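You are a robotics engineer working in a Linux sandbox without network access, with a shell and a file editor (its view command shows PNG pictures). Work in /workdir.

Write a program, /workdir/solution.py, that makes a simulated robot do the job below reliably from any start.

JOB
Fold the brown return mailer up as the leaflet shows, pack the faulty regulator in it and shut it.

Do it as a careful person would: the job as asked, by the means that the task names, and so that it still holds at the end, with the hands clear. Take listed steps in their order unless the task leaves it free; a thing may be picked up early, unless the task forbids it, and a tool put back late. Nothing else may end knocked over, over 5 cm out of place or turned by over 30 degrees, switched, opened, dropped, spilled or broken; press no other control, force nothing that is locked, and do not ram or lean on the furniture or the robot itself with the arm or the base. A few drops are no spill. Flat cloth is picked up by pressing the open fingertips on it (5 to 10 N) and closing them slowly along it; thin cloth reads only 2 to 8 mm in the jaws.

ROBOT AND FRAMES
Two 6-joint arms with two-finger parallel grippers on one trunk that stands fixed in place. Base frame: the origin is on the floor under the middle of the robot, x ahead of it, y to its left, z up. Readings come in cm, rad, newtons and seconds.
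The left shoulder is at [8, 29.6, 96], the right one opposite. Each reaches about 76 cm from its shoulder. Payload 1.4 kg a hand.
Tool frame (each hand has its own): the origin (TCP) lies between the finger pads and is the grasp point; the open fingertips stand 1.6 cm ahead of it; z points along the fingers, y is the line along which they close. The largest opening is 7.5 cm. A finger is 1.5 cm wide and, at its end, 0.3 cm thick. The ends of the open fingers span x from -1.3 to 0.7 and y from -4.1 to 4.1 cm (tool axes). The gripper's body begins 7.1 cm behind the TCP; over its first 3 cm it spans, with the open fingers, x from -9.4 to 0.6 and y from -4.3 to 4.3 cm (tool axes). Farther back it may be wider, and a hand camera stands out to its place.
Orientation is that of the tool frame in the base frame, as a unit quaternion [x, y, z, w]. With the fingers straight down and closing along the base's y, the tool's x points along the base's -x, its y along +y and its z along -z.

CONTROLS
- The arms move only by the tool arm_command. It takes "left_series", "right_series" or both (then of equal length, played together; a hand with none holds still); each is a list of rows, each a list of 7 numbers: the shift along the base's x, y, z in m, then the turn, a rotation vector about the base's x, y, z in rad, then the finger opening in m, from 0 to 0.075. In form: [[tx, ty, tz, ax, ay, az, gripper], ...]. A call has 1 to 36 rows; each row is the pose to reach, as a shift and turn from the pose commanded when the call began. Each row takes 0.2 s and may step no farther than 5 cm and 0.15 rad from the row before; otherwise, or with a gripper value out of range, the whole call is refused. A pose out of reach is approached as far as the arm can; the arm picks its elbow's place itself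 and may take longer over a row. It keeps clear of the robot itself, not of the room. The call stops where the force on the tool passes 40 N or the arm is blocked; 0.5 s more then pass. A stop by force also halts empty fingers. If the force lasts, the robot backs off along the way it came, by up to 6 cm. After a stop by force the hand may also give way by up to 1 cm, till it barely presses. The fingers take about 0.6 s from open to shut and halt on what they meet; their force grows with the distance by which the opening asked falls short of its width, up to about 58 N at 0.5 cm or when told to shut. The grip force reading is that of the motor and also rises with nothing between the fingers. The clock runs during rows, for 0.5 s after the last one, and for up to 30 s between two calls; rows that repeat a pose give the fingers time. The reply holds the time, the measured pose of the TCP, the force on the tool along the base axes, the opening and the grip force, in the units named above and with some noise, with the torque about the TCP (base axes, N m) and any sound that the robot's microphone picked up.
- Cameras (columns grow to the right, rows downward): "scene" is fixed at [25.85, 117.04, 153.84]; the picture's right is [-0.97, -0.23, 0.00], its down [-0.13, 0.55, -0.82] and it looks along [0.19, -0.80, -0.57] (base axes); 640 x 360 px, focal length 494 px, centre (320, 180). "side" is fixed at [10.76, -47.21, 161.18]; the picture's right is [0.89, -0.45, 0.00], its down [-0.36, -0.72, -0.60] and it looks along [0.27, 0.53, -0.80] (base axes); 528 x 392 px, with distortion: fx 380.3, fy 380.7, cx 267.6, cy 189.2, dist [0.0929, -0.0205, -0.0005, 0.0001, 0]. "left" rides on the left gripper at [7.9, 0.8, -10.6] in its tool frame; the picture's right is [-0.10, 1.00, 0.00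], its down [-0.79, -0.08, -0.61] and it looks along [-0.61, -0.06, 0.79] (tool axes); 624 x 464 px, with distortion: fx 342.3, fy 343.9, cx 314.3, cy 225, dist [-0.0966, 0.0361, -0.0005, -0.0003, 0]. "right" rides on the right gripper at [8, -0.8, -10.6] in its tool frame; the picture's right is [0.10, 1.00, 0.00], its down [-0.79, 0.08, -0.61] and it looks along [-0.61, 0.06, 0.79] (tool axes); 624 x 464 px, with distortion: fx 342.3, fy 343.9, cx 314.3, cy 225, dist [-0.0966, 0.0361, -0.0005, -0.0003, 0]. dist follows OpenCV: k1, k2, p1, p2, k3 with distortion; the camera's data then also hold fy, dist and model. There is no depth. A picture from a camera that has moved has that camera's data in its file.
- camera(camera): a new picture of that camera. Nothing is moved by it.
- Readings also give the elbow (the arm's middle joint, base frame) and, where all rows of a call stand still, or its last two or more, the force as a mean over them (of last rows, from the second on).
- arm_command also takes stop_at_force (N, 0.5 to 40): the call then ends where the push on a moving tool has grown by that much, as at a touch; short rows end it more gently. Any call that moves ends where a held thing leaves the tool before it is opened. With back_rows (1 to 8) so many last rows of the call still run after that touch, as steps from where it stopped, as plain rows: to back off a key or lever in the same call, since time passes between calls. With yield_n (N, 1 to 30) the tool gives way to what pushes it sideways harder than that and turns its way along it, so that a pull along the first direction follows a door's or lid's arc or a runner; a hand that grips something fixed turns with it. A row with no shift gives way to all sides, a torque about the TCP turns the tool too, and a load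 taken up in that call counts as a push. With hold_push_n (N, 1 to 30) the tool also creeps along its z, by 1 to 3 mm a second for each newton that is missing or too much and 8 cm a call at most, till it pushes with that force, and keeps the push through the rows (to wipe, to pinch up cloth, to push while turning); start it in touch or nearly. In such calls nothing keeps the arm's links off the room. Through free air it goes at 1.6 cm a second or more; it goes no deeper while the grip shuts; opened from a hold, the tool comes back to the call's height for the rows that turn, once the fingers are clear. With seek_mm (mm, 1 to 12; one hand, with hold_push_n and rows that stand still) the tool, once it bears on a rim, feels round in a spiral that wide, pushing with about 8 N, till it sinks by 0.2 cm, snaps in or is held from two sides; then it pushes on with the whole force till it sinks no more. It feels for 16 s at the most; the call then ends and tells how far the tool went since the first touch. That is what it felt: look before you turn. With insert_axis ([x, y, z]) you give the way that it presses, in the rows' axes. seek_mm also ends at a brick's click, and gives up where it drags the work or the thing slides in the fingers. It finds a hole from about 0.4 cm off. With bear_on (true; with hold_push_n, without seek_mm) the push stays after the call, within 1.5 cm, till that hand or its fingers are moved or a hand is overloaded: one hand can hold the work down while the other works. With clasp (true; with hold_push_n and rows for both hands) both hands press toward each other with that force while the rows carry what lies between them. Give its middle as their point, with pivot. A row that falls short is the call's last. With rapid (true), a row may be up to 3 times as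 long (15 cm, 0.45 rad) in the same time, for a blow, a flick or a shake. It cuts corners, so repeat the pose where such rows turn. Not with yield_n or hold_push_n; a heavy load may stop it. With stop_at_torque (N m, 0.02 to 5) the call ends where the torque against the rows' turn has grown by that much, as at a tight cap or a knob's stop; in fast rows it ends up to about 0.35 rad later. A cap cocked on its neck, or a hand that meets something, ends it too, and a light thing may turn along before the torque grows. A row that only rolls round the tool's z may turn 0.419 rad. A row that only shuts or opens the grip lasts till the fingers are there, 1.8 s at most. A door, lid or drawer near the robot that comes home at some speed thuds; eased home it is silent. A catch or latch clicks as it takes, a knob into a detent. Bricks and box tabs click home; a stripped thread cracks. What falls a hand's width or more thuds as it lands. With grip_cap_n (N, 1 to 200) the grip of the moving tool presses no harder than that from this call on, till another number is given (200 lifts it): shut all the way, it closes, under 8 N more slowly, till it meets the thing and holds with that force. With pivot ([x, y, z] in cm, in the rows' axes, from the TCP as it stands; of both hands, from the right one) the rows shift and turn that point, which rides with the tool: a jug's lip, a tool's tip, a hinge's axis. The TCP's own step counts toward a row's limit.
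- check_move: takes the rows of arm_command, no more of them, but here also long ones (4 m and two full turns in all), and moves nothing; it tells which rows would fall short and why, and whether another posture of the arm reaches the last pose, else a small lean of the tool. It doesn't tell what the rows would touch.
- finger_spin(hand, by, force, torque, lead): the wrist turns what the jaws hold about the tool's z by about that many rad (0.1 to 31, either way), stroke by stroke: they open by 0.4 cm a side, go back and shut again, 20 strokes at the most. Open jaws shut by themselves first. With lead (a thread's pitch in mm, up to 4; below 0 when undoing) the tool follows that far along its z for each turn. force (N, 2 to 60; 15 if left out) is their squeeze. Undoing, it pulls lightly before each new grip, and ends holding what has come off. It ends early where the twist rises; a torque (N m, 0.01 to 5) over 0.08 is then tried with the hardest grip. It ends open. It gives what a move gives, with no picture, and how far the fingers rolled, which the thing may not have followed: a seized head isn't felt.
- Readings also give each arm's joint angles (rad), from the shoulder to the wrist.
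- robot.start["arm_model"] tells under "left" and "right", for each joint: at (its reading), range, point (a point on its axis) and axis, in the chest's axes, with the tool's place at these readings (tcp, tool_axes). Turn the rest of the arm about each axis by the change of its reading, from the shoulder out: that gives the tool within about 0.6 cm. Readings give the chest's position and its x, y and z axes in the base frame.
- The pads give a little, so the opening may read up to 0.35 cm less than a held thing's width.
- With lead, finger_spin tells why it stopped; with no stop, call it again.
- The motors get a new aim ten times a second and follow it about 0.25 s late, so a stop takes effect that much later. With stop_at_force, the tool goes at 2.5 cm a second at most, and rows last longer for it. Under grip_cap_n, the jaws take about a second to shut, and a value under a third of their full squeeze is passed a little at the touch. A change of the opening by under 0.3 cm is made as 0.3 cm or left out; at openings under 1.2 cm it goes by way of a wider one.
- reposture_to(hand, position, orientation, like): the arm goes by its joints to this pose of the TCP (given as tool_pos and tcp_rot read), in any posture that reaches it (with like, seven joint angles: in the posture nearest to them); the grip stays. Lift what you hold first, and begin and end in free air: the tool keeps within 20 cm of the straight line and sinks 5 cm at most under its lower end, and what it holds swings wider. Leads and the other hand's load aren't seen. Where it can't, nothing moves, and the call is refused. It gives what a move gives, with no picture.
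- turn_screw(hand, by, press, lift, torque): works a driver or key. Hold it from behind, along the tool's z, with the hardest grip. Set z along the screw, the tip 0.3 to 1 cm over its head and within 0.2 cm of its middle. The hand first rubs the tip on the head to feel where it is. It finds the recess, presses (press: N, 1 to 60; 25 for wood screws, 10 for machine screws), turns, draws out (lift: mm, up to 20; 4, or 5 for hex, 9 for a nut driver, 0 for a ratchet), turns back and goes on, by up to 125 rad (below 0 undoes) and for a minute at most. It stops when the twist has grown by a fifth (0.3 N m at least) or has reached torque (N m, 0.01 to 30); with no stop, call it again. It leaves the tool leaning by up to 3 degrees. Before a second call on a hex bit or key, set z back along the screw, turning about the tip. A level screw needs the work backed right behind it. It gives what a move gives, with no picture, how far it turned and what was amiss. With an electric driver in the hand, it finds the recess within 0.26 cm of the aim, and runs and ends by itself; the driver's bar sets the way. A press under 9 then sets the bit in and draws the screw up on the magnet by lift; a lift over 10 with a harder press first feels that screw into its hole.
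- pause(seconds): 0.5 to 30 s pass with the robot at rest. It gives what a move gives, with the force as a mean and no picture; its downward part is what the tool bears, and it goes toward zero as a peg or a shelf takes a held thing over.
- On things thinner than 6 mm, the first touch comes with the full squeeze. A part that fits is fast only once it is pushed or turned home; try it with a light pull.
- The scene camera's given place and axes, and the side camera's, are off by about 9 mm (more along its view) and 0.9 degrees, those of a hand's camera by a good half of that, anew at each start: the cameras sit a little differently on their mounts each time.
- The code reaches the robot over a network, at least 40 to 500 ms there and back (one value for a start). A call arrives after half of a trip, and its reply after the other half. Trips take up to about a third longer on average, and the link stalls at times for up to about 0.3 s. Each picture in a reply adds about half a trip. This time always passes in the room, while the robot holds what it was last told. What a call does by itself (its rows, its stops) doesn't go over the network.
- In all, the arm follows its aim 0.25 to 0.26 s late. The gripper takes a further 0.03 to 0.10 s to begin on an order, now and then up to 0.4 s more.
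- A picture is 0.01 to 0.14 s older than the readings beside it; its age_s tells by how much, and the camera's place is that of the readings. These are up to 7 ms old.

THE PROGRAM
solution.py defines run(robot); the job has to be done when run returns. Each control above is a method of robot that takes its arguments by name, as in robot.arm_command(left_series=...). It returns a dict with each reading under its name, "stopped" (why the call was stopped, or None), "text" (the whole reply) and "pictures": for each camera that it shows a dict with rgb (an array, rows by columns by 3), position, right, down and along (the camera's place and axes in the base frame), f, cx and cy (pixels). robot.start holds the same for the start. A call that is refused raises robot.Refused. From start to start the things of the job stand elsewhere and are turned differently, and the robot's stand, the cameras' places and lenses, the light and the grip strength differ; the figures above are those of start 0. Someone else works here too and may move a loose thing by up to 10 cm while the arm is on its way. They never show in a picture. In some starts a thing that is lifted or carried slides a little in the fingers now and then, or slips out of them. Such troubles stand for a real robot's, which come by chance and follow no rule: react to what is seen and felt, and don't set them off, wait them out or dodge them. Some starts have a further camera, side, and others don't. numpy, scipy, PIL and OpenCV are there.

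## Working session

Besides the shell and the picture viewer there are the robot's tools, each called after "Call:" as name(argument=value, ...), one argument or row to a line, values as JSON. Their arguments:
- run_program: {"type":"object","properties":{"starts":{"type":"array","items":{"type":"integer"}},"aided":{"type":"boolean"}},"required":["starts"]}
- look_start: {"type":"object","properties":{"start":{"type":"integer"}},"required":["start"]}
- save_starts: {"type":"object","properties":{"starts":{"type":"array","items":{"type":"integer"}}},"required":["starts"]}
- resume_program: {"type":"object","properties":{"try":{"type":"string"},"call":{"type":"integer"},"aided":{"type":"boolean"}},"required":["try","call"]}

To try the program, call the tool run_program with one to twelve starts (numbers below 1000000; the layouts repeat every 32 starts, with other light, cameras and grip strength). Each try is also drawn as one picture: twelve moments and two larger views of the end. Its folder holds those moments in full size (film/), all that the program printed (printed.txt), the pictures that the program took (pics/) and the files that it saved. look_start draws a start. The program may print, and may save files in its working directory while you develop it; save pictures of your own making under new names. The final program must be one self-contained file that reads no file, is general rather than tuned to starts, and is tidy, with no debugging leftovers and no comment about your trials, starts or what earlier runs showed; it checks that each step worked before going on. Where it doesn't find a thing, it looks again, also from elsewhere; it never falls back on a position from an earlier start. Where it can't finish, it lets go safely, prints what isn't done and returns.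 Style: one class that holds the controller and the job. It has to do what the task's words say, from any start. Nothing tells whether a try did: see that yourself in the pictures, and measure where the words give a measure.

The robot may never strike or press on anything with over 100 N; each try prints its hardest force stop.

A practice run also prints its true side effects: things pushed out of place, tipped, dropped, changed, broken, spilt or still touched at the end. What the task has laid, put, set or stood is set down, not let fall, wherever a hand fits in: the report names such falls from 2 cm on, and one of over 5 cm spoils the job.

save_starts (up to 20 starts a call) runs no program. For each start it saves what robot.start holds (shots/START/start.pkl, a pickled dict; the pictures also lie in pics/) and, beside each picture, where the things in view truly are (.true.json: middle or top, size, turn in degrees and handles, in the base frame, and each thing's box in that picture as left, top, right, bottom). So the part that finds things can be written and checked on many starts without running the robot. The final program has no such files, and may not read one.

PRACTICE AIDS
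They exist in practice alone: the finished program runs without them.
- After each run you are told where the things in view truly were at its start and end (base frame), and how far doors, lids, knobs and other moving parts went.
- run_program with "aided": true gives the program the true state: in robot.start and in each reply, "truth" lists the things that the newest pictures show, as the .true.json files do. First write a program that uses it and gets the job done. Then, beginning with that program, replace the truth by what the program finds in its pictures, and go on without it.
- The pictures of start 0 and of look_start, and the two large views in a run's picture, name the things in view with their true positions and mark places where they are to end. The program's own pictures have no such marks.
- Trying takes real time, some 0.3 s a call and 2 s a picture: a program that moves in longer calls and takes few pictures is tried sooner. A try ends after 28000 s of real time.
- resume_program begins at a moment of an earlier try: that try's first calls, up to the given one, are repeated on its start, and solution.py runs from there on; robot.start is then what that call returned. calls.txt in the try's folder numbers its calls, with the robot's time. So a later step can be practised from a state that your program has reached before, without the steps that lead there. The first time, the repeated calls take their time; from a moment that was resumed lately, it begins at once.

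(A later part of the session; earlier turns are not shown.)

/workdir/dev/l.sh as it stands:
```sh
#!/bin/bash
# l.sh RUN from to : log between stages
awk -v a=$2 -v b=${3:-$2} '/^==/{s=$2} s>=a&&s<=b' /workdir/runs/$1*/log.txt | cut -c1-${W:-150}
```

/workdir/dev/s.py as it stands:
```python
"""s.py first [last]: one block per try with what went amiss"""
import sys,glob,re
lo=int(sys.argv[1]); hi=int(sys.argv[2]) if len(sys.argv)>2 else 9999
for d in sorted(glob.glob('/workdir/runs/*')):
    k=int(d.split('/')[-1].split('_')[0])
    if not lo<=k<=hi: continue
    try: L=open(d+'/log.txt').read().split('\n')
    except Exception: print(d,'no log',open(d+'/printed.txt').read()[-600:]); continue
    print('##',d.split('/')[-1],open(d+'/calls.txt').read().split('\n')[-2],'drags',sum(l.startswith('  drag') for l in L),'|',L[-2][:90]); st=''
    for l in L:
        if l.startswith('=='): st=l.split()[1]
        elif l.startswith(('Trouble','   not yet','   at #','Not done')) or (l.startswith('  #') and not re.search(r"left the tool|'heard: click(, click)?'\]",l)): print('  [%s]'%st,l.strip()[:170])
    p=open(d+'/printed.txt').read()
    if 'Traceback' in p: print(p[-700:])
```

Call:
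run_program(
  starts=[11,12,13,14,15,16],
  aided=true,
)

```text
start 11: the program ran to its end; ended at 947 s after 353 calls; force stops 0; side effects: none; picture: runs/073_start11/film.png
truly, at the start (base frame, cm): brown return mailer middle [45.9, 22.5, 74.1], turned -142.0 degrees; faulty regulator middle [48.7, -15.6, 76.0], turned 88.0 degrees; brown return mailer inside top [46.1, 22.2, 74.3], turned -142.0 degrees; brown return mailer right front ear middle [31.8, 22.0, 74.1], turned to -0.0 degrees (shut 90.0, open 0.0); brown return mailer front wall middle [40.8, 29.1, 74.1], turned to 0.0 degrees (shut 90.0, open 0.0); brown return mailer right outer wall middle [36.3, 15.2, 74.1], turned to -0.0 degrees (shut 90.0, open 0.0); brown return mailer right wall top middle [34.0, 13.4, 74.1], turned to 0.0 degrees (shut 90.0, open 0.0); brown return mailer right inner wall middle [31.7, 11.6, 74.1], turned to 0.0 degrees (shut 90.0, open 0.0); brown return mailer right back ear middle [41.8, 9.1, 74.1], turned to 0.0 degrees (shut 90.0, open 0.0); brown return mailer left front ear middle [50.0, 36.0, 74.1], turned to -0.0 degrees (shut 90.0, open 0.0); brown return mailer back wall middle [50.9, 16.0, 74.1], turned to -0.0 degrees (shut 90.0, open 0.0); brown return mailer left outer wall middle [55.4, 29.9, 74.1], turned to -0.0 degrees (shut 90.0, open 0.0); brown return mailer left wall top middle [57.7, 31.7, 74.1], turned to 0.0 degrees (shut 90.0, open 0.0); brown return mailer right lid wing middle [47.9, 3.2, 74.1], turned to 0.0 degrees (shut 90.0, open 0.0); regulator tray middle [48.7, -16.0, 74.7], turned 88.0 degrees; brown return mailer left back ear middle [59.9, 23.1, 74.1], turned to 0.0 degrees (shut 90.0, open 0.0)
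truly, at the end (base frame, cm): brown return mailer middle [41.1, 11.9, 74.1], turned -85.0 degrees; faulty regulator middle [41.4, 12.2, 75.9], turned 96.0 degrees; brown return mailer inside top [41.5, 12.0, 74.3], turned -85.0 degrees; brown return mailer left wall top middle [40.4, 20.9, 79.4], turned to 92.7 degrees (shut 90.0, open 0.0); brown return mailer left front ear middle [37.1, 20.6, 76.7], turned to 89.5 degrees (shut 90.0, open 0.0); brown return mailer left outer wall middle [40.3, 21.3, 76.8], turned to 89.5 degrees (shut 90.0, open 0.0); brown return mailer left inner wall middle [40.4, 20.6, 76.8], turned to 86.5 degrees (shut 90.0, open 0.0); brown return mailer left lid wing middle [40.4, 20.1, 77.3], turned to 91.1 degrees (shut 90.0, open 0.0); brown return mailer left back ear middle [43.5, 21.2, 76.6], turned to 89.5 degrees (shut 90.0, open 0.0); regulator tray middle [48.7, -16.0, 74.7], turned 88.0 degrees; brown return mailer lid middle [41.2, 12.0, 79.2], turned to 91.0 degrees (shut 90.0, open 0.0); brown return mailer front wall middle [35.5, 11.5, 76.8], turned to 89.1 degrees (shut 90.0, open 0.0); brown return mailer tuck flap middle [35.8, 11.5, 76.7], turned to 88.5 degrees (shut 90.0, open 0.0); brown return mailer back wall middle [46.7, 12.4, 76.8], turned to 91.4 degrees (shut 90.0, open 0.0)
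truly, parts that move: brown return mailer right front ear turns from 90 (shut) to 0 (open) degrees: -0 at the start, -0 to 154.6 on the way, 89.5 at the end; brown return mailer front wall turns from 90 (shut) to 0 (open) degrees: 0 at the start, 0 to 91.4 on the way, 89.1 at the end; brown return mailer right outer wall turns from 90 (shut) to 0 (open) degrees: -0 at the start, -0 to 90.5 on the way, 89.5 at the end; brown return mailer right wall top turns from 90 (shut) to 0 (open) degrees: 0 at the start, 0 to 98.2 on the way, 92.3 at the end; brown return mailer right inner wall turns from 90 (shut) to 0 (open) degrees: 0 at the start, 0 to 110.6 on the way, 86.9 at the end; brown return mailer right back ear turns from 90 (shut) to 0 (open) degrees: 0 at the start, -50.1 to 150.5 on the way, 89.5 at the end; brown return mailer left front ear turns from 90 (shut) to 0 (open) degrees: -0 at the start, -0 to 166.9 on the way, 89.5 at the end; brown return mailer back wall turns from 90 (shut) to 0 (open) degrees: -0 at the start, -0.1 to 152.2 on the way, 91.4 at the end
20 353 The regulator is packed and the mailer is shut.

start 12: the program ran to its end; ended at 995 s after 339 calls; force stops 0; side effects: none; picture: runs/073_start12/film.png
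truly, at the start (base frame, cm): brown return mailer middle [49.6, 24.8, 74.1], turned -58.0 degrees; faulty regulator middle [53.1, -13.1, 76.0], turned 22.0 degrees; brown return mailer inside top [49.9, 25.0, 74.3], turned -58.0 degrees; brown return mailer left front ear middle [36.6, 30.3, 74.1], turned to -0.0 degrees (shut 90.0, open 0.0); brown return mailer left outer wall middle [43.3, 35.0, 74.1], turned to -0.0 degrees (shut 90.0, open 0.0); brown return mailer left wall top middle [41.7, 37.6, 74.1], turned to 0.0 degrees (shut 90.0, open 0.0); brown return mailer left inner wall middle [40.2, 40.1, 74.1], turned to 0.0 degrees (shut 90.0, open 0.0); brown return mailer front wall middle [42.5, 20.5, 74.1], turned to 0.0 degrees (shut 90.0, open 0.0); brown return mailer left back ear middle [50.5, 38.9, 74.1], turned to 0.0 degrees (shut 90.0, open 0.0); brown return mailer back wall middle [56.6, 29.2, 74.1], turned to -0.0 degrees (shut 90.0, open 0.0); brown return mailer right front ear middle [48.6, 10.8, 74.1], turned to -0.0 degrees (shut 90.0, open 0.0); brown return mailer right outer wall middle [55.9, 14.6, 74.1], turned to -0.0 degrees (shut 90.0, open 0.0); brown return mailer left lid wing middle [58.3, 42.1, 74.1], turned to 0.0 degrees (shut 90.0, open 0.0); brown return mailer right wall top middle [57.4, 12.1, 74.1], turned to 0.0 degrees (shut 90.0, open 0.0); brown return mailer lid middle [63.6, 33.5, 74.1], turned to -0.0 degrees (shut 90.0, open 0.0); brown return mailer right back ear middle [62.5, 19.4, 74.1], turned to 0.0 degrees (shut 90.0, open 0.0)
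truly, at the end (base frame, cm): brown return mailer middle [41.9, 11.2, 74.1], turned -87.0 degrees; faulty regulator middle [42.5, 11.4, 75.9], turned 94.0 degrees; brown return mailer inside top [42.3, 11.2, 74.3], turned -87.0 degrees; brown return mailer left wall top middle [41.5, 20.2, 79.4], turned to 92.4 degrees (shut 90.0, open 0.0); brown return mailer left front ear middle [38.3, 20.0, 76.7], turned to 89.5 degrees (shut 90.0, open 0.0); brown return mailer left outer wall middle [41.4, 20.5, 76.8], turned to 89.5 degrees (shut 90.0, open 0.0); brown return mailer left inner wall middle [41.5, 19.8, 76.8], turned to 86.8 degrees (shut 90.0, open 0.0); brown return mailer left lid wing middle [41.5, 19.3, 77.3], turned to 91.2 degrees (shut 90.0, open 0.0); brown return mailer left back ear middle [44.6, 20.3, 76.6], turned to 89.5 degrees (shut 90.0, open 0.0); brown return mailer lid middle [42.0, 11.2, 79.2], turned to 91.1 degrees (shut 90.0, open 0.0); brown return mailer front wall middle [36.2, 10.9, 76.8], turned to 89.1 degrees (shut 90.0, open 0.0); brown return mailer tuck flap middle [36.6, 10.9, 76.7], turned to 88.4 degrees (shut 90.0, open 0.0); regulator tray middle [52.7, -13.2, 74.7], turned 22.0 degrees; brown return mailer back wall middle [47.5, 11.4, 76.8], turned to 91.3 degrees (shut 90.0, open 0.0)
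truly, parts that move: brown return mailer left front ear turns from 90 (shut) to 0 (open) degrees: -0 at the start, -0 to 165.9 on the way, 89.5 at the end; brown return mailer left outer wall turns from 90 (shut) to 0 (open) degrees: -0 at the start, -0.1 to 90.5 on the way, 89.5 at the end; brown return mailer left wall top turns from 90 (shut) to 0 (open) degrees: 0 at the start, 0 to 98.5 on the way, 92.4 at the end; brown return mailer left inner wall turns from 90 (shut) to 0 (open) degrees: 0 at the start, 0 to 106.6 on the way, 86.8 at the end; brown return mailer front wall turns from 90 (shut) to 0 (open) degrees: 0 at the start, 0 to 93.5 on the way, 89.1 at the end; brown return mailer left back ear turns from 90 (shut) to 0 (open) degrees: 0 at the start, -48.6 to 147.8 on the way, 89.5 at the end; brown return mailer back wall turns from 90 (shut) to 0 (open) degrees: -0 at the start, -0.1 to 151.7 on the way, 91.3 at the end; brown return mailer right front ear turns from 90 (shut) to 0 (open) degrees: -0 at the start, -0 to 157.5 on the way, 89.5 at the end
20 339 The regulator is packed and the mailer is shut.

start 13: the program ran to its end; ended at 874 s after 308 calls; force stops 0; side effects: none; picture: runs/073_start13/film.png
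truly, at the start (base frame, cm): brown return mailer middle [38.5, 23.9, 74.1], turned -32.0 degrees; faulty regulator middle [43.9, -10.5, 76.0], turned 131.0 degrees; brown return mailer inside top [38.7, 24.2, 74.3], turned -32.0 degrees; brown return mailer left outer wall middle [28.4, 30.3, 74.1], turned to -0.0 degrees (shut 90.0, open 0.0); brown return mailer left front ear middle [24.5, 23.1, 74.1], turned to -0.0 degrees (shut 90.0, open 0.0); brown return mailer left wall top middle [25.8, 31.8, 74.1], turned to 0.0 degrees (shut 90.0, open 0.0); brown return mailer front wall middle [34.1, 16.9, 74.1], turned to 0.0 degrees (shut 90.0, open 0.0); brown return mailer left inner wall middle [23.3, 33.4, 74.1], turned to 0.0 degrees (shut 90.0, open 0.0); brown return mailer left back ear middle [33.2, 36.9, 74.1], turned to 0.0 degrees (shut 90.0, open 0.0); brown return mailer right front ear middle [43.9, 10.9, 74.1], turned to -0.0 degrees (shut 90.0, open 0.0); regulator tray middle [44.1, -10.8, 74.7], turned 131.0 degrees; brown return mailer back wall middle [42.9, 30.9, 74.1], turned to -0.0 degrees (shut 90.0, open 0.0); brown return mailer right outer wall middle [48.7, 17.5, 74.1], turned to -0.0 degrees (shut 90.0, open 0.0); brown return mailer left lid wing middle [38.8, 43.3, 74.1], turned to 0.0 degrees (shut 90.0, open 0.0); brown return mailer lid middle [47.3, 37.8, 74.1], turned to -0.0 degrees (shut 90.0, open 0.0); brown return mailer right back ear middle [52.6, 24.7, 74.1], turned to 0.0 degrees (shut 90.0, open 0.0)
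truly, at the end (base frame, cm): brown return mailer middle [41.8, 11.0, 74.1], turned -86.0 degrees; faulty regulator middle [42.3, 11.4, 75.9], turned 94.0 degrees; brown return mailer inside top [42.2, 11.1, 74.3], turned -86.0 degrees; brown return mailer left wall top middle [41.1, 20.0, 79.4], turned to 90.8 degrees (shut 90.0, open 0.0); brown return mailer left front ear middle [37.9, 19.8, 76.7], turned to 89.5 degrees (shut 90.0, open 0.0); brown return mailer left outer wall middle [41.1, 20.4, 76.8], turned to 89.5 degrees (shut 90.0, open 0.0); brown return mailer left inner wall middle [41.2, 19.7, 76.8], turned to 88.4 degrees (shut 90.0, open 0.0); brown return mailer left lid wing middle [41.2, 19.2, 77.3], turned to 91.9 degrees (shut 90.0, open 0.0); brown return mailer left back ear middle [44.3, 20.3, 76.6], turned to 89.5 degrees (shut 90.0, open 0.0); regulator tray middle [44.1, -10.8, 74.7], turned 131.0 degrees; brown return mailer lid middle [41.8, 11.0, 79.2], turned to 91.1 degrees (shut 90.0, open 0.0); brown return mailer front wall middle [36.1, 10.6, 76.8], turned to 89.2 degrees (shut 90.0, open 0.0); brown return mailer tuck flap middle [36.4, 10.6, 76.7], turned to 88.4 degrees (shut 90.0, open 0.0); brown return mailer back wall middle [47.4, 11.4, 76.8], turned to 91.3 degrees (shut 90.0, open 0.0)
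truly, parts that move: brown return mailer left outer wall turns from 90 (shut) to 0 (open) degrees: -0 at the start, -0 to 90.5 on the way, 89.5 at the end; brown return mailer left front ear turns from 90 (shut) to 0 (open) degrees: -0 at the start, -0 to 167 on the way, 89.5 at the end; brown return mailer left wall top turns from 90 (shut) to 0 (open) degrees: 0 at the start, 0 to 98.3 on the way, 90.8 at the end; brown return mailer front wall turns from 90 (shut) to 0 (open) degrees: 0 at the start, 0 to 91.4 on the way, 89.2 at the end; brown return mailer left inner wall turns from 90 (shut) to 0 (open) degrees: 0 at the start, 0 to 110.5 on the way, 88.4 at the end; brown return mailer left back ear turns from 90 (shut) to 0 (open) degrees: 0 at the start, -50.4 to 151.4 on the way, 89.5 at the end; brown return mailer right front ear turns from 90 (shut) to 0 (open) degrees: -0 at the start, -0 to 151.7 on the way, 89.5 at the end; brown return mailer back wall turns from 90 (shut) to 0 (open) degrees: -0 at the start, -0 to 152.2 on the way, 91.3 at the end
20 308 The regulator is packed and the mailer is shut.

start 14: the program ran to its end; ended at 958 s after 359 calls; force stops 0; side effects: none; picture: runs/073_start14/film.png
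truly, at the start (base frame, cm): brown return mailer middle [37.8, 19.0, 74.1], turned -108.0 degrees; faulty regulator middle [43.5, -23.0, 76.0], turned 97.0 degrees; brown return mailer inside top [38.1, 18.8, 74.3], turned -108.0 degrees; brown return mailer left front ear middle [33.5, 32.4, 74.1], turned to -0.0 degrees (shut 90.0, open 0.0); brown return mailer front wall middle [29.9, 21.5, 74.1], turned to 0.0 degrees (shut 90.0, open 0.0); brown return mailer left outer wall middle [41.4, 30.4, 74.1], turned to -0.0 degrees (shut 90.0, open 0.0); brown return mailer left wall top middle [42.3, 33.2, 74.1], turned to 0.0 degrees (shut 90.0, open 0.0); brown return mailer left inner wall middle [43.2, 36.0, 74.1], turned to 0.0 degrees (shut 90.0, open 0.0); brown return mailer right inner wall middle [32.3, 1.9, 74.1], turned to 0.0 degrees (shut 90.0, open 0.0); brown return mailer left back ear middle [49.0, 27.4, 74.1], turned to 0.0 degrees (shut 90.0, open 0.0); brown return mailer back wall middle [45.7, 16.4, 74.1], turned to -0.0 degrees (shut 90.0, open 0.0); brown return mailer right wall top middle [33.2, 4.7, 74.1], turned to 0.0 degrees (shut 90.0, open 0.0); brown return mailer right front ear middle [26.5, 10.5, 74.1], turned to -0.0 degrees (shut 90.0, open 0.0); brown return mailer right outer wall middle [34.1, 7.5, 74.1], turned to -0.0 degrees (shut 90.0, open 0.0); brown return mailer right back ear middle [42.1, 5.6, 74.1], turned to 0.0 degrees (shut 90.0, open 0.0); brown return mailer left lid wing middle [56.6, 23.6, 74.1], turned to 0.0 degrees (shut 90.0, open 0.0)
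truly, at the end (base frame, cm): brown return mailer middle [41.4, 12.4, 74.1], turned -84.0 degrees; faulty regulator middle [41.7, 12.4, 75.9], turned 96.0 degrees; brown return mailer inside top [41.8, 12.5, 74.3], turned -84.0 degrees; regulator tray middle [43.5, -23.4, 74.7], turned 97.0 degrees; brown return mailer left lid wing middle [40.4, 20.5, 81.1], turned to 92.6 degrees (shut 90.0, open 0.0); brown return mailer left wall top middle [40.5, 21.4, 79.5], turned to 89.7 degrees (shut 90.0, open 0.0); brown return mailer left front ear middle [37.4, 21.1, 76.6], turned to 89.5 degrees (shut 90.0, open 0.0); brown return mailer left outer wall middle [40.4, 21.7, 76.8], turned to 89.5 degrees (shut 90.0, open 0.0); brown return mailer left inner wall middle [40.5, 21.0, 76.9], turned to 89.5 degrees (shut 90.0, open 0.0); brown return mailer left back ear middle [43.6, 21.7, 76.6], turned to 89.5 degrees (shut 90.0, open 0.0); brown return mailer tuck flap middle [35.8, 11.8, 85.1], turned to 50.7 degrees (shut 90.0, open 0.0); brown return mailer lid middle [42.4, 12.5, 82.6], turned to 53.6 degrees (shut 90.0, open 0.0); brown return mailer front wall middle [35.8, 11.8, 76.8], turned to 90.8 degrees (shut 90.0, open 0.0); brown return mailer back wall middle [47.0, 13.0, 76.8], turned to 91.3 degrees (shut 90.0, open 0.0)
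truly, parts that move: brown return mailer left front ear turns from 90 (shut) to 0 (open) degrees: -0 at the start, -0 to 162.3 on the way, 89.5 at the end; brown return mailer front wall turns from 90 (shut) to 0 (open) degrees: 0 at the start, 0 to 91.5 on the way, 90.8 at the end; brown return mailer left outer wall turns from 90 (shut) to 0 (open) degrees: -0 at the start, -0 to 90.5 on the way, 89.5 at the end; brown return mailer left wall top turns from 90 (shut) to 0 (open) degrees: 0 at the start, 0 to 98.1 on the way, 89.7 at the end; brown return mailer left inner wall turns from 90 (shut) to 0 (open) degrees: 0 at the start, 0 to 111.7 on the way, 89.5 at the end; brown return mailer right inner wall turns from 90 (shut) to 0 (open) degrees: 0 at the start, 0 to 104.7 on the way, 86.8 at the end; brown return mailer left back ear turns from 90 (shut) to 0 (open) degrees: 0 at the start, -57.6 to 148.7 on the way, 89.5 at the end; brown return mailer back wall turns from 90 (shut) to 0 (open) degrees: -0 at the start, -0.1 to 154.3 on the way, 91.3 at the end
20 359 Not done: folding the crease "lid", and all that comes after it.

start 15: the program ran to its end; ended at 1233 s after 443 calls; force stops 0; side effects: none; picture: runs/073_start15/film.png
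truly, at the start (base frame, cm): brown return mailer middle [49.6, 32.7, 74.1], turned 50.0 degrees; faulty regulator middle [50.5, -6.0, 76.0], turned 151.0 degrees; brown return mailer inside top [49.3, 32.9, 74.3], turned 50.0 degrees; brown return mailer left lid wing middle [30.4, 35.6, 74.1], turned to 0.0 degrees (shut 90.0, open 0.0); brown return mailer left back ear middle [35.9, 29.2, 74.1], turned to 0.0 degrees (shut 90.0, open 0.0); brown return mailer left inner wall middle [38.0, 19.0, 74.1], turned to 0.0 degrees (shut 90.0, open 0.0); brown return mailer left wall top middle [39.9, 21.2, 74.1], turned to 0.0 degrees (shut 90.0, open 0.0); brown return mailer left outer wall middle [41.8, 23.5, 74.1], turned to -0.0 degrees (shut 90.0, open 0.0); brown return mailer lid middle [37.0, 43.3, 74.1], turned to -0.0 degrees (shut 90.0, open 0.0); brown return mailer back wall middle [43.2, 38.1, 74.1], turned to -0.0 degrees (shut 90.0, open 0.0); brown return mailer tuck flap middle [31.1, 48.3, 74.1], turned to -0.0 degrees (shut 90.0, open 0.0); brown return mailer left front ear middle [48.4, 18.7, 74.1], turned to -0.0 degrees (shut 90.0, open 0.0); brown return mailer right lid wing middle [43.4, 51.1, 74.1], turned to 0.0 degrees (shut 90.0, open 0.0); brown return mailer front wall middle [55.9, 27.4, 74.1], turned to 0.0 degrees (shut 90.0, open 0.0); brown return mailer right back ear middle [50.7, 46.7, 74.1], turned to 0.0 degrees (shut 90.0, open 0.0); brown return mailer right outer wall middle [57.3, 41.9, 74.1], turned to -0.0 degrees (shut 90.0, open 0.0)
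truly, at the end (base frame, cm): brown return mailer middle [41.1, 16.4, 74.1], turned -87.0 degrees; faulty regulator middle [41.2, 15.8, 75.9], turned -86.0 degrees; brown return mailer inside top [41.5, 16.4, 74.3], turned -87.0 degrees; brown return mailer left wall top middle [40.7, 25.4, 79.4], turned to 92.4 degrees (shut 90.0, open 0.0); brown return mailer left front ear middle [37.4, 25.2, 76.7], turned to 89.5 degrees (shut 90.0, open 0.0); brown return mailer left outer wall middle [40.6, 25.8, 76.8], turned to 89.5 degrees (shut 90.0, open 0.0); brown return mailer left inner wall middle [40.7, 25.1, 76.8], turned to 86.8 degrees (shut 90.0, open 0.0); brown return mailer left lid wing middle [40.7, 24.5, 77.3], turned to 93.2 degrees (shut 90.0, open 0.0); brown return mailer left back ear middle [43.8, 25.6, 76.6], turned to 89.5 degrees (shut 90.0, open 0.0); brown return mailer lid middle [41.2, 16.4, 79.2], turned to 91.0 degrees (shut 90.0, open 0.0); brown return mailer front wall middle [35.5, 16.1, 76.8], turned to 89.1 degrees (shut 90.0, open 0.0); brown return mailer tuck flap middle [35.8, 16.1, 76.7], turned to 88.5 degrees (shut 90.0, open 0.0); brown return mailer back wall middle [46.7, 16.7, 76.8], turned to 91.4 degrees (shut 90.0, open 0.0)
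truly, parts that move: brown return mailer left lid wing turns from 90 (shut) to 0 (open) degrees: 0 at the start, 0 to 156 on the way, 93.2 at the end; brown return mailer left back ear turns from 90 (shut) to 0 (open) degrees: 0 at the start, -48.6 to 148.6 on the way, 89.5 at the end; brown return mailer left inner wall turns from 90 (shut) to 0 (open) degrees: 0 at the start, 0 to 104.2 on the way, 86.8 at the end; brown return mailer left wall top turns from 90 (shut) to 0 (open) degrees: 0 at the start, -0.1 to 98.2 on the way, 92.4 at the end; brown return mailer left outer wall turns from 90 (shut) to 0 (open) degrees: -0 at the start, -0.2 to 90.5 on the way, 89.5 at the end; brown return mailer lid turns from 90 (shut) to 0 (open) degrees: -0 at the start, -9.7 to 91 on the way, 91 at the end; brown return mailer back wall turns from 90 (shut) to 0 (open) degrees: -0 at the start, -0.1 to 151.7 on the way, 91.4 at the end; brown return mailer tuck flap turns from 90 (shut) to 0 (open) degrees: -0 at the start, -0 to 117.5 on the way, 88.5 at the end
20 443 The regulator is packed and the mailer is shut.

start 16: the program ran to its end; ended at 1127 s after 386 calls; force stops 0; side effects: none; picture: runs/073_start16/film.png
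truly, at the start (base frame, cm): brown return mailer middle [53.6, 27.3, 74.1], turned 164.0 degrees; faulty regulator middle [50.9, -16.2, 76.0], turned 31.0 degrees; brown return mailer inside top [53.5, 26.9, 74.3], turned 164.0 degrees; brown return mailer right front ear middle [44.7, 38.3, 74.1], turned to -0.0 degrees (shut 90.0, open 0.0); brown return mailer right inner wall middle [36.3, 32.2, 74.1], turned to 0.0 degrees (shut 90.0, open 0.0); regulator tray middle [50.5, -16.4, 74.7], turned 31.0 degrees; brown return mailer right wall top middle [39.1, 31.4, 74.1], turned to 0.0 degrees (shut 90.0, open 0.0); brown return mailer right outer wall middle [42.0, 30.6, 74.1], turned to -0.0 degrees (shut 90.0, open 0.0)
truly, at the end (base frame, cm): brown return mailer middle [41.1, 12.8, 74.1], turned -87.0 degrees; faulty regulator middle [41.3, 13.1, 75.9], turned 96.0 degrees; brown return mailer inside top [41.5, 12.8, 74.3], turned -87.0 degrees; brown return mailer left wall top middle [40.6, 21.8, 79.4], turned to 92.3 degrees (shut 90.0, open 0.0); brown return mailer left front ear middle [37.4, 21.7, 76.7], turned to 89.5 degrees (shut 90.0, open 0.0); brown return mailer left outer wall middle [40.6, 22.2, 76.8], turned to 89.5 degrees (shut 90.0, open 0.0); brown return mailer left inner wall middle [40.7, 21.4, 76.8], turned to 86.9 degrees (shut 90.0, open 0.0); brown return mailer left lid wing middle [40.7, 20.9, 77.3], turned to 92.1 degrees (shut 90.0, open 0.0); brown return mailer left back ear middle [43.8, 22.0, 76.6], turned to 89.5 degrees (shut 90.0, open 0.0); regulator tray middle [50.5, -16.4, 74.7], turned 31.0 degrees; brown return mailer lid middle [41.1, 12.8, 79.2], turned to 91.0 degrees (shut 90.0, open 0.0); brown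 return mailer front wall middle [35.4, 12.5, 76.8], turned to 89.1 degrees (shut 90.0, open 0.0); brown return mailer tuck flap middle [35.7, 12.5, 76.7], turned to 88.5 degrees (shut 90.0, open 0.0); brown return mailer back wall middle [46.7, 13.1, 76.8], turned to 91.4 degrees (shut 90.0, open 0.0)
truly, parts that move: brown return mailer right front ear turns from 90 (shut) to 0 (open) degrees: -0 at the start, -0 to 148.7 on the way, 89.5 at the end; brown return mailer right inner wall turns from 90 (shut) to 0 (open) degrees: 0 at the start, 0 to 110 on the way, 86.4 at the end; brown return mailer right wall top turns from 90 (shut) to 0 (open) degrees: 0 at the start, 0 to 98 on the way, 92.8 at the end; brown return mailer right outer wall turns from 90 (shut) to 0 (open) degrees: -0 at the start, -0.1 to 90 on the way, 89.5 at the end; brown return mailer right back ear turns from 90 (shut) to 0 (open) degrees: 0 at the start, -45.7 to 151.1 on the way, 89.5 at the end; brown return mailer right lid wing turns from 90 (shut) to 0 (open) degrees: 0 at the start, 0 to 158 on the way, 94.2 at the end; brown return mailer back wall turns from 90 (shut) to 0 (open) degrees: -0 at the start, -0 to 151 on the way, 91.4 at the end; brown return mailer front wall turns from 90 (shut) to 0 (open) degrees: 0 at the start, 0 to 91.5 on the way, 89.1 at the end
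20 386 The regulator is packed and the mailer is shut.
```

```bash
cd /workdir; python3 dev/s.py 73
```

```text
## 073_start11 353 946.9 s arm_command drags 4 | The regulator is packed and the mailer is shut.
## 073_start12 339 995.3 s arm_command drags 4 | The regulator is packed and the mailer is shut.
## 073_start13 308 874.2 s arm_command drags 1 | The regulator is packed and the mailer is shut.
## 073_start14 359 957.5 s arm_command drags 3 | Not done: folding the crease "lid", and all that comes after it.
  [17] not yet folding the crease "wingR" [86]
  [20] not yet folding the crease "lid" [51]
  [20] Trouble while folding the crease "lid": the mailer is not as expected
  [20] at #334 <lambda>>shut_lid>approach>look
  [20] Trouble while folding the crease "lid": the mailer is not as expected
  [20] at #345 <lambda>>shut_lid>approach>look
  [20] Trouble while folding the crease "lid": the mailer is not as expected
  [20] at #356 <lambda>>shut_lid>approach>look
  [20] Not done: folding the crease "lid", and all that comes after it.
## 073_start15 443 1232.6 s arm_command drags 10 | The regulator is packed and the mailer is shut.
  [12] not yet rolling in a side wall [79, 53, 63]
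  [14] #361 ['the right forearm leant on something, up to 4 N']
  [17] not yet folding the crease "wingR" [85]
## 073_start16 386 1126.6 s arm_command drags 8 | The regulator is packed and the mailer is shut.
```

```bash
cd /workdir; dev/l.sh 073_start14 15 20 | head -48; dev/l.sh 073_start15 12 12; for r in runs/073*; do dev/l.sh $(basename $r) 20 20 | grep peek | head -3 | cut -c1-110; dev/l.sh $(basename $r) 15 15 | tail -2| cut -c1-110; done
```

```text
== 15 folding the crease "tuck" 253
#256 l (42.0 11.4 -86) err(1.3 -0.9 -1.3) back 89 lid -3 |  705/32 86%182 s9 
   pinch 0.24
#260 r (41.9 11.3 -86) err(1.1 -0.9 -1.0)  |  626/22 79%252 s4 f0.45
#262 r (41.8 11.4 -86) err(1.0 -0.8 -1.5)  |  0/0 68%44 s2 
   pinch 0.2
#268 peek r  tuck 115 F [ 0.95 -0.77  3.4 ] w 3.21
#271 r (41.9 11.6 -86) err(1.1 -0.6 -1.4)  | lid=1 tuck=66 435/13 77%216 s7 f0.40
== 16 folding the crease "wingR" 271
#273 r (42.1 11.5 -86) err(1.3 -0.7 -1.7)  |  197/6 81%208 s18 
   pinch 0.2
#276 r (42.2 11.4 -86) err(1.4 -0.8 -1.8) wingR 33 | lid=-0 wingR=32 240/22 87%180 s7 
== 17 folding the crease "wingR" 276
#278 r (42.0 11.5 -86) err(1.2 -0.7 -1.4) lid -0 |  206/2 77%101 s2 
#281 peek r  tuck 67 wingR 155 F [ 2.99 -2.83  2.2 ] w 1.79
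#284 r (42.0 11.8 -85) err(1.1 -0.5 -1.2)  | lid=0 wingR=86 406/16 77%314 s8 f0.50
   not yet folding the crease "wingR" [86]
== 18 folding the crease "wingL" 284
#286 l (41.8 11.6 -85) err(0.9 -0.7 -0.5) wingR 93 | front=91 wingR!(93)=86 668/3 94%235 s16 
#289 r (41.8 11.9 -85) err(0.9 -0.4 -1.0)  |  754/32 85%162 s8 
   pinch 0.22
#293 l (42.1 11.6 -85) err(1.1 -0.7 -0.6)  |  497/2 83%260 s5 f0.42
#295 l (41.9 11.9 -85) err(0.9 -0.4 -0.4)  |  192/1 91%203 s10 
   pinch 0.2
#298 l (42.0 11.9 -85) err(1.0 -0.5 -0.9) wingL 33 | lid=1 wingL=32 198/2 86%187 s7 
== 19 folding the crease "wingL" 298
#300 l (41.9 12.1 -85) err(0.9 -0.3 -1.3)  |  298/3 82%121 s4 
#303 peek l  wingL 155 F [-2.03 -0.22 -1.6 ] w 1.67
#306 l (41.9 11.7 -85) err(0.9 -0.7 -0.5)  | lid=1 wingL=92 335/7 81%320 s9 f0.43
== 20 folding the crease "lid" 306
#309 r (42.0 11.9 -85) err(1.0 -0.5 -1.2) wingL 93 | front=90 842/22 84%239 s12 
#312 r (41.8 11.7 -85) err(0.8 -0.7 -1.2)  |  443/2 98%117 s11 
#315 l (41.9 11.8 -85) err(0.9 -0.6 -1.1)  |  273/2 92%68 s3 
#317 peek l  lid 64 tuck 98 F [1.39 0.99 3.  ] w 3.54
#319 peek l  lid 74 tuck 87 F [-2.79 -2.18  3.9 ] w 4.17
#322 peek l  lid 87 tuck 32 F [-0.16 -1.89 21.7 ] w 4.96
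#328 l (41.8 12.1 -85) err(0.4 -0.3 -1.0) lid 54 tuck 51 | lid=51 tuck!(51)=90 496/27 61%269 s8 f0.58
   not yet folding the crease "lid" [51]
#331 r (42.2 12.0 -85) err(0.8 -0.4 -1.0)  | tuck!(51)=90 428/3 96%54 s14 
#334 l (42.2 12.0 -85) err(0.8 -0.4 -1.0)  | tuck!(51)=90 635/239 49%84 s2 f0.18
Trouble while folding the crease "lid": the mailer is not as expected
   at #334 <lambda>>shut_lid>approach>look
#339 l (42.1 12.7 -86) err(0.7 0.3 -1.7)  | lid=57 tuck!(51)=89 408/33 73%270 s13 f0.63
#342 r (42.3 12.1 -86) err(0.9 -0.3 -1.3)  | tuck!(51)=89 412/7 88%95 s11 
#345 l (42.3 12.1 -86) err(0.9 -0.3 -1.3)  | tuck!(51)=89 761/287 50%86 s12 f0.22
Trouble while folding the crease "lid": the mailer is not as expected
   at #345 <lambda>>shut_lid>approach>look
#350 l (42.1 12.7 -86) err(0.7 0.3 -1.6)  | lid=56 tuck!(51)=87 411/24 75%259 s10 f0.59
== 12 rolling in a side wall 240
#242 r (43.5 27.1 -80) err(-0.7 0.4 0.8) front 52 | front=54 1047/11 83%283 s20 
#245 l (43.9 27.1 -80) err(-0.3 0.4 0.5)  |  730/6 89%219 s5 
   pinch 0.22
#249 r (40.7 27.3 -81) err(-0.2 0.6 0.8) front 89 |  546/3 82%270 s18 f0.35
#251 r (40.5 27.3 -81) err(-0.4 0.6 0.6)  |  149/3 69%198 s4 
#256 r (40.8 27.2 -82) err(-0.0 0.6 1.0) back 92 |  497/9 90%233 s7 
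#262 peek r  outerR 90 topR 98 innerR 36 F [ 2.86 -1.84  3.4 ] w 3.72
#264 peek r  topR 87 innerR 78 frontearR 89 F [-3.75  2.68  6.7 ] w 1.79
#267 peek r tilt 1 topR 70 innerR 108 F [ 3.06 -3.89 12.4 ] w 1.12
#269 peek r   F [-1.12 -0.74 19.8 ] w 1.12
#271 peek r   F [ 3.1  -5.62 25.4 ] w 1.09
#274 peek r   F [-3.57 -0.88  9.8 ] w 1.04
#276 peek r   F [-3.92  2.2  18.9 ] w 1.04
#278 peek r   F [-3.1  -2.47 23.3 ] w 1.04
#281 peek r   F [-4.95  4.08 10.8 ] w 1.09
#283 peek r   F [ 2.71 -3.54 17.  ] w 1.06
#285 peek r   F [ 1.38 -3.64 20.6 ] w 1.06
#288 peek r   F [-7.14  4.3  10.1 ] w 1.01
#290 peek r   F [-5.63  1.55 17.2 ] w 1.01
#292 peek r  topR 75 F [-2.61 -1.94 21.3 ] w 0.98
#295 r (40.2 26.6 -82) err(0.3 0.8 0.8) innerR 102 | outerR!(90)=79 topR!(77)=53 innerR!(102)=63 449/3 74%286 s21 f0.34
   not yet rolling in a side wall [79, 53, 63]
#297 r (39.9 26.7 -82) err(0.0 0.9 0.9) topR 78 | outerR!(90)=80 topR!(78)=52 innerR!(102)=64 130/3 85%134 s7 
#302 r (39.6 26.4 -83) err(-0.3 0.6 0.1)  | outerR!(90)=79 topR!(78)=53 innerR!(101)=64 582/15 82%169 s3 
#305 peek r   F [ 2.69 -1.84  0.1 ] w 3.7
#307 peek r  topR 80 F [-5.05  5.66  0.2 ] w 0.92
  #308 ['heard: click, click']
#311 r (39.6 26.0 -82) err(-0.2 0.3 1.2) innerR 98 | topR!(81)=90 innerR!(98)=90 629/7 94%97 s3 
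#314 peek r  topR 92 innerR 89 F [-0.72 -1.62 22.1 ] w 0.0
#341 peek l  lid 64 tuck 104 F [ 1.87 -0.39  3.2 ] w 3.51
#343 peek l  lid 71 F [-0.98 -1.71  8.6 ] w 4.07
#346 peek l  lid 91 tuck 88 F [-0.29  0.13 13.9 ] w 5.05
#292 peek r  tuck 118 F [ 2.   -1.18  7.  ] w 3.25
#295 r (41.7 11.8 -85) err(0.6 -0.3 -1.2)  | lid=2 tuck=68 300/16 87%206 s4 f0.37
#327 peek l  lid 64 tuck 110 F [1.01 0.11 3.  ] w 3.55
#329 peek l  lid 70 tuck 105 F [-1.12 -2.31  7.4 ] w 3.82
#332 peek l  lid 91 tuck 88 F [-1.4  -2.08 13.4 ] w 4.99
#278 peek r  tuck 117 F [ 0.7  -1.45  6.8 ] w 3.28
#281 r (41.1 11.7 -85) err(-1.0 0.3 0.1)  | lid=3 tuck=67 373/18 92%227 s6 f0.60
#296 peek l  lid 64 tuck 103 F [-0.83 -1.53  5.5 ] w 3.53
#298 peek l  lid 70 F [ 0.94 -1.89  7.2 ] w 4.06
#301 peek l  lid 91 tuck 88 F [-0.9  -1.13 14.4 ] w 5.0
#247 peek r  tuck 119 F [ 1.63 -0.93  5.9 ] w 3.23
#250 r (41.5 11.2 -85) err(-0.1 0.1 -0.4)  | lid=1 tuck=68 420/13 91%219 s7 f0.61
#317 peek l  lid 64 tuck 98 F [1.39 0.99 3.  ] w 3.54
#319 peek l  lid 74 tuck 87 F [-2.79 -2.18  3.9 ] w 4.17
#322 peek l  lid 87 tuck 32 F [-0.16 -1.89 21.7 ] w 4.96
#268 peek r  tuck 115 F [ 0.95 -0.77  3.4 ] w 3.21
#271 r (41.9 11.6 -86) err(1.1 -0.6 -1.4)  | lid=1 tuck=66 435/13 77%216 s7 f0.40
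#431 peek l  back 91 lid 64 tuck 103 F [0.53 0.24 3.9 ] w 3.5
#433 peek l  lid 71 F [-3.34 -4.66 12.5 ] w 4.09
#436 peek l  lid 91 tuck 88 F [ 0.65  1.34 12.3 ] w 5.07
#382 peek r  tuck 118 F [ 0.44 -2.17  5.6 ] w 3.22
#385 r (41.2 17.3 -83) err(0.3 0.7 0.4)  | lid=1 tuck=68 305/9 85%155 s6 f0.43
#374 peek l  lid 62 tuck 108 F [-0.64 -0.76  5.  ] w 3.51
#376 peek l  lid 70 tuck 104 F [-0.05 -0.9   3.8 ] w 3.86
#379 peek l  lid 91 tuck 88 F [ 0.35 -0.92 12.2 ] w 5.04
#325 peek r  tuck 124 F [ 0.19 -0.11  3.5 ] w 3.29
#328 r (42.1 12.4 -86) err(0.8 -0.6 -1.7)  | lid=2 tuck=71 384/25 95%225 s4 f0.37
```

```bash
cd /workdir && cp -r src dev/src_c10 && wc src/*.py && grep -n "def " src/job.py && ls
```

```text
  259  1997 16064 src/arm.py
   72   347  4915 src/dev.py
  222  1236  8758 src/geo.py
  814  5240 43785 src/job.py
  352  2685 21483 src/see.py
 1719 11505 95005 total
14:def finger(side, opening):
19:def backed_off(pose, by):
23:def shifted(pose, *by):
27:def change_of(begin, end):
35:    def do_job(self):
62:    def achieve(self, task, work, done=None, creases=()):
84:    def fold(self, name, wanted, least, work, *arguments):
89:    def withdraw(self):
100:    def angle(self, name):
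103:    def locked(self, side):
106:    def panel(self, name, **angles):
115:    def on_panel(self, name, point, **angles):
119:    def placed(self, poses, stand=None):
126:    def at(self, *point):
129:    def off(self, stand):
134:    def survey(self):
151:    def find_mailer(self, creases=()):
167:    def calibrate(self, views):
180:    def find_regulator(self):
199:    def overview(self, hand, target=(0, 2, 5), **guesses):
207:    def approach(self, hand, make, moving=None, pinch=False, **options):
218:    def park(self, hand):
223:    def lift_off(self, hand, by=7):
228:    def release(self, hand):
240:    def room(self, stands, points):
247:    def first_stand(self):
253:    def second_stand(self):
264:    def lay_out(self, within=2.2):
273:    def next_stroke(self, goal):
289:    def pressing_pose(self, hand, place, height=0.0, force=0.0):
296:    def finger_paths(self, change):
318:    def drag(self, change, force=7):
341:    def peel_tuck(self, hand='left', upto=48):
345:        def pose(roll, opening, height=0.0, push=0 * UP, span=5.7):
359:    def pin_floor(self, hand, place, turn, force=18):
365:    def behind_back_wall(self, a, radius=4.45, lean=55, force=0.0):
370:    def push_back_wall(self, poses, pinned, ending, seconds, **guesses):
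388:    def raise_back_wall(self):
390:        def poses():
401:    def fold_back_wall(self):
403:        def poses():
411:    def front_grip(self, hand, a, pitch, reach=2.0, opening=0.0, press=0.0):
418:    def check_pinch(self, hand):
423:    def carried(self, pose, goal):
430:    def hold_tuck(self, hand):
434:        def poses():
445:    def tipped(self, holder, pivot, axis, angle, lift=0.3):
450:    def raise_front_wall(self):
454:        def pose(a, reach=2.3, opening=0.0, press=0.0):
457:        def poses():
481:    def hold_front(self, hand, pitch=25):
489:        def poses():
509:    def fold_ear(self, wall, side):
512:        def pose(a, behind=0.0):
521:        def poses():
537:    def square_back_wall(self, side):
541:        def pose(a, behind=0.0):
545:        def poses():
554:    def lock_side(self, side):
563:    def roll_in(self, side):
568:        def pose(a, bend, opening=0.0, force=3.0, behind=0.0, reach=3.0):
574:        def behind_outer(a, behind=0.0):
578:        def astride(opening, height, force=0.0):
581:        def poses():
622:    def press_ridge(self, side):
633:    def regulator_in_mailer(self):
637:    def packed(self):
640:    def regulator_grips(self, hand):
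642:        def rating(grips):
652:    def pack(self, hand='right'):
691:    def flap_grip(self, side, name, point, pitch, a, out=0.0, opening=0.0):
697:    def fold_tuck(self, side='R', turned=84):
701:        def grip(*where):
704:        def press(a, opening=3.2, force=0.0):
708:        def poses():
726:    def start_wing(self, side, peak=72):
729:        def grip(*where):
732:        def poses():
744:    def fold_wing(self, side):
749:        def pose(a, behind=0.0, slack=0.0, force=0.0):
756:        def poses():
771:    def back_stop(self, side):
779:    def shut_lid(self, side='L', x=4.5):
783:        def pose(lid, tuck, lean, slack=0.0, above=0.0):
790:        def on_lid(a, lean, force):
793:        def poses():
dev
pics
runs
shots
solution.py
src
start0
```

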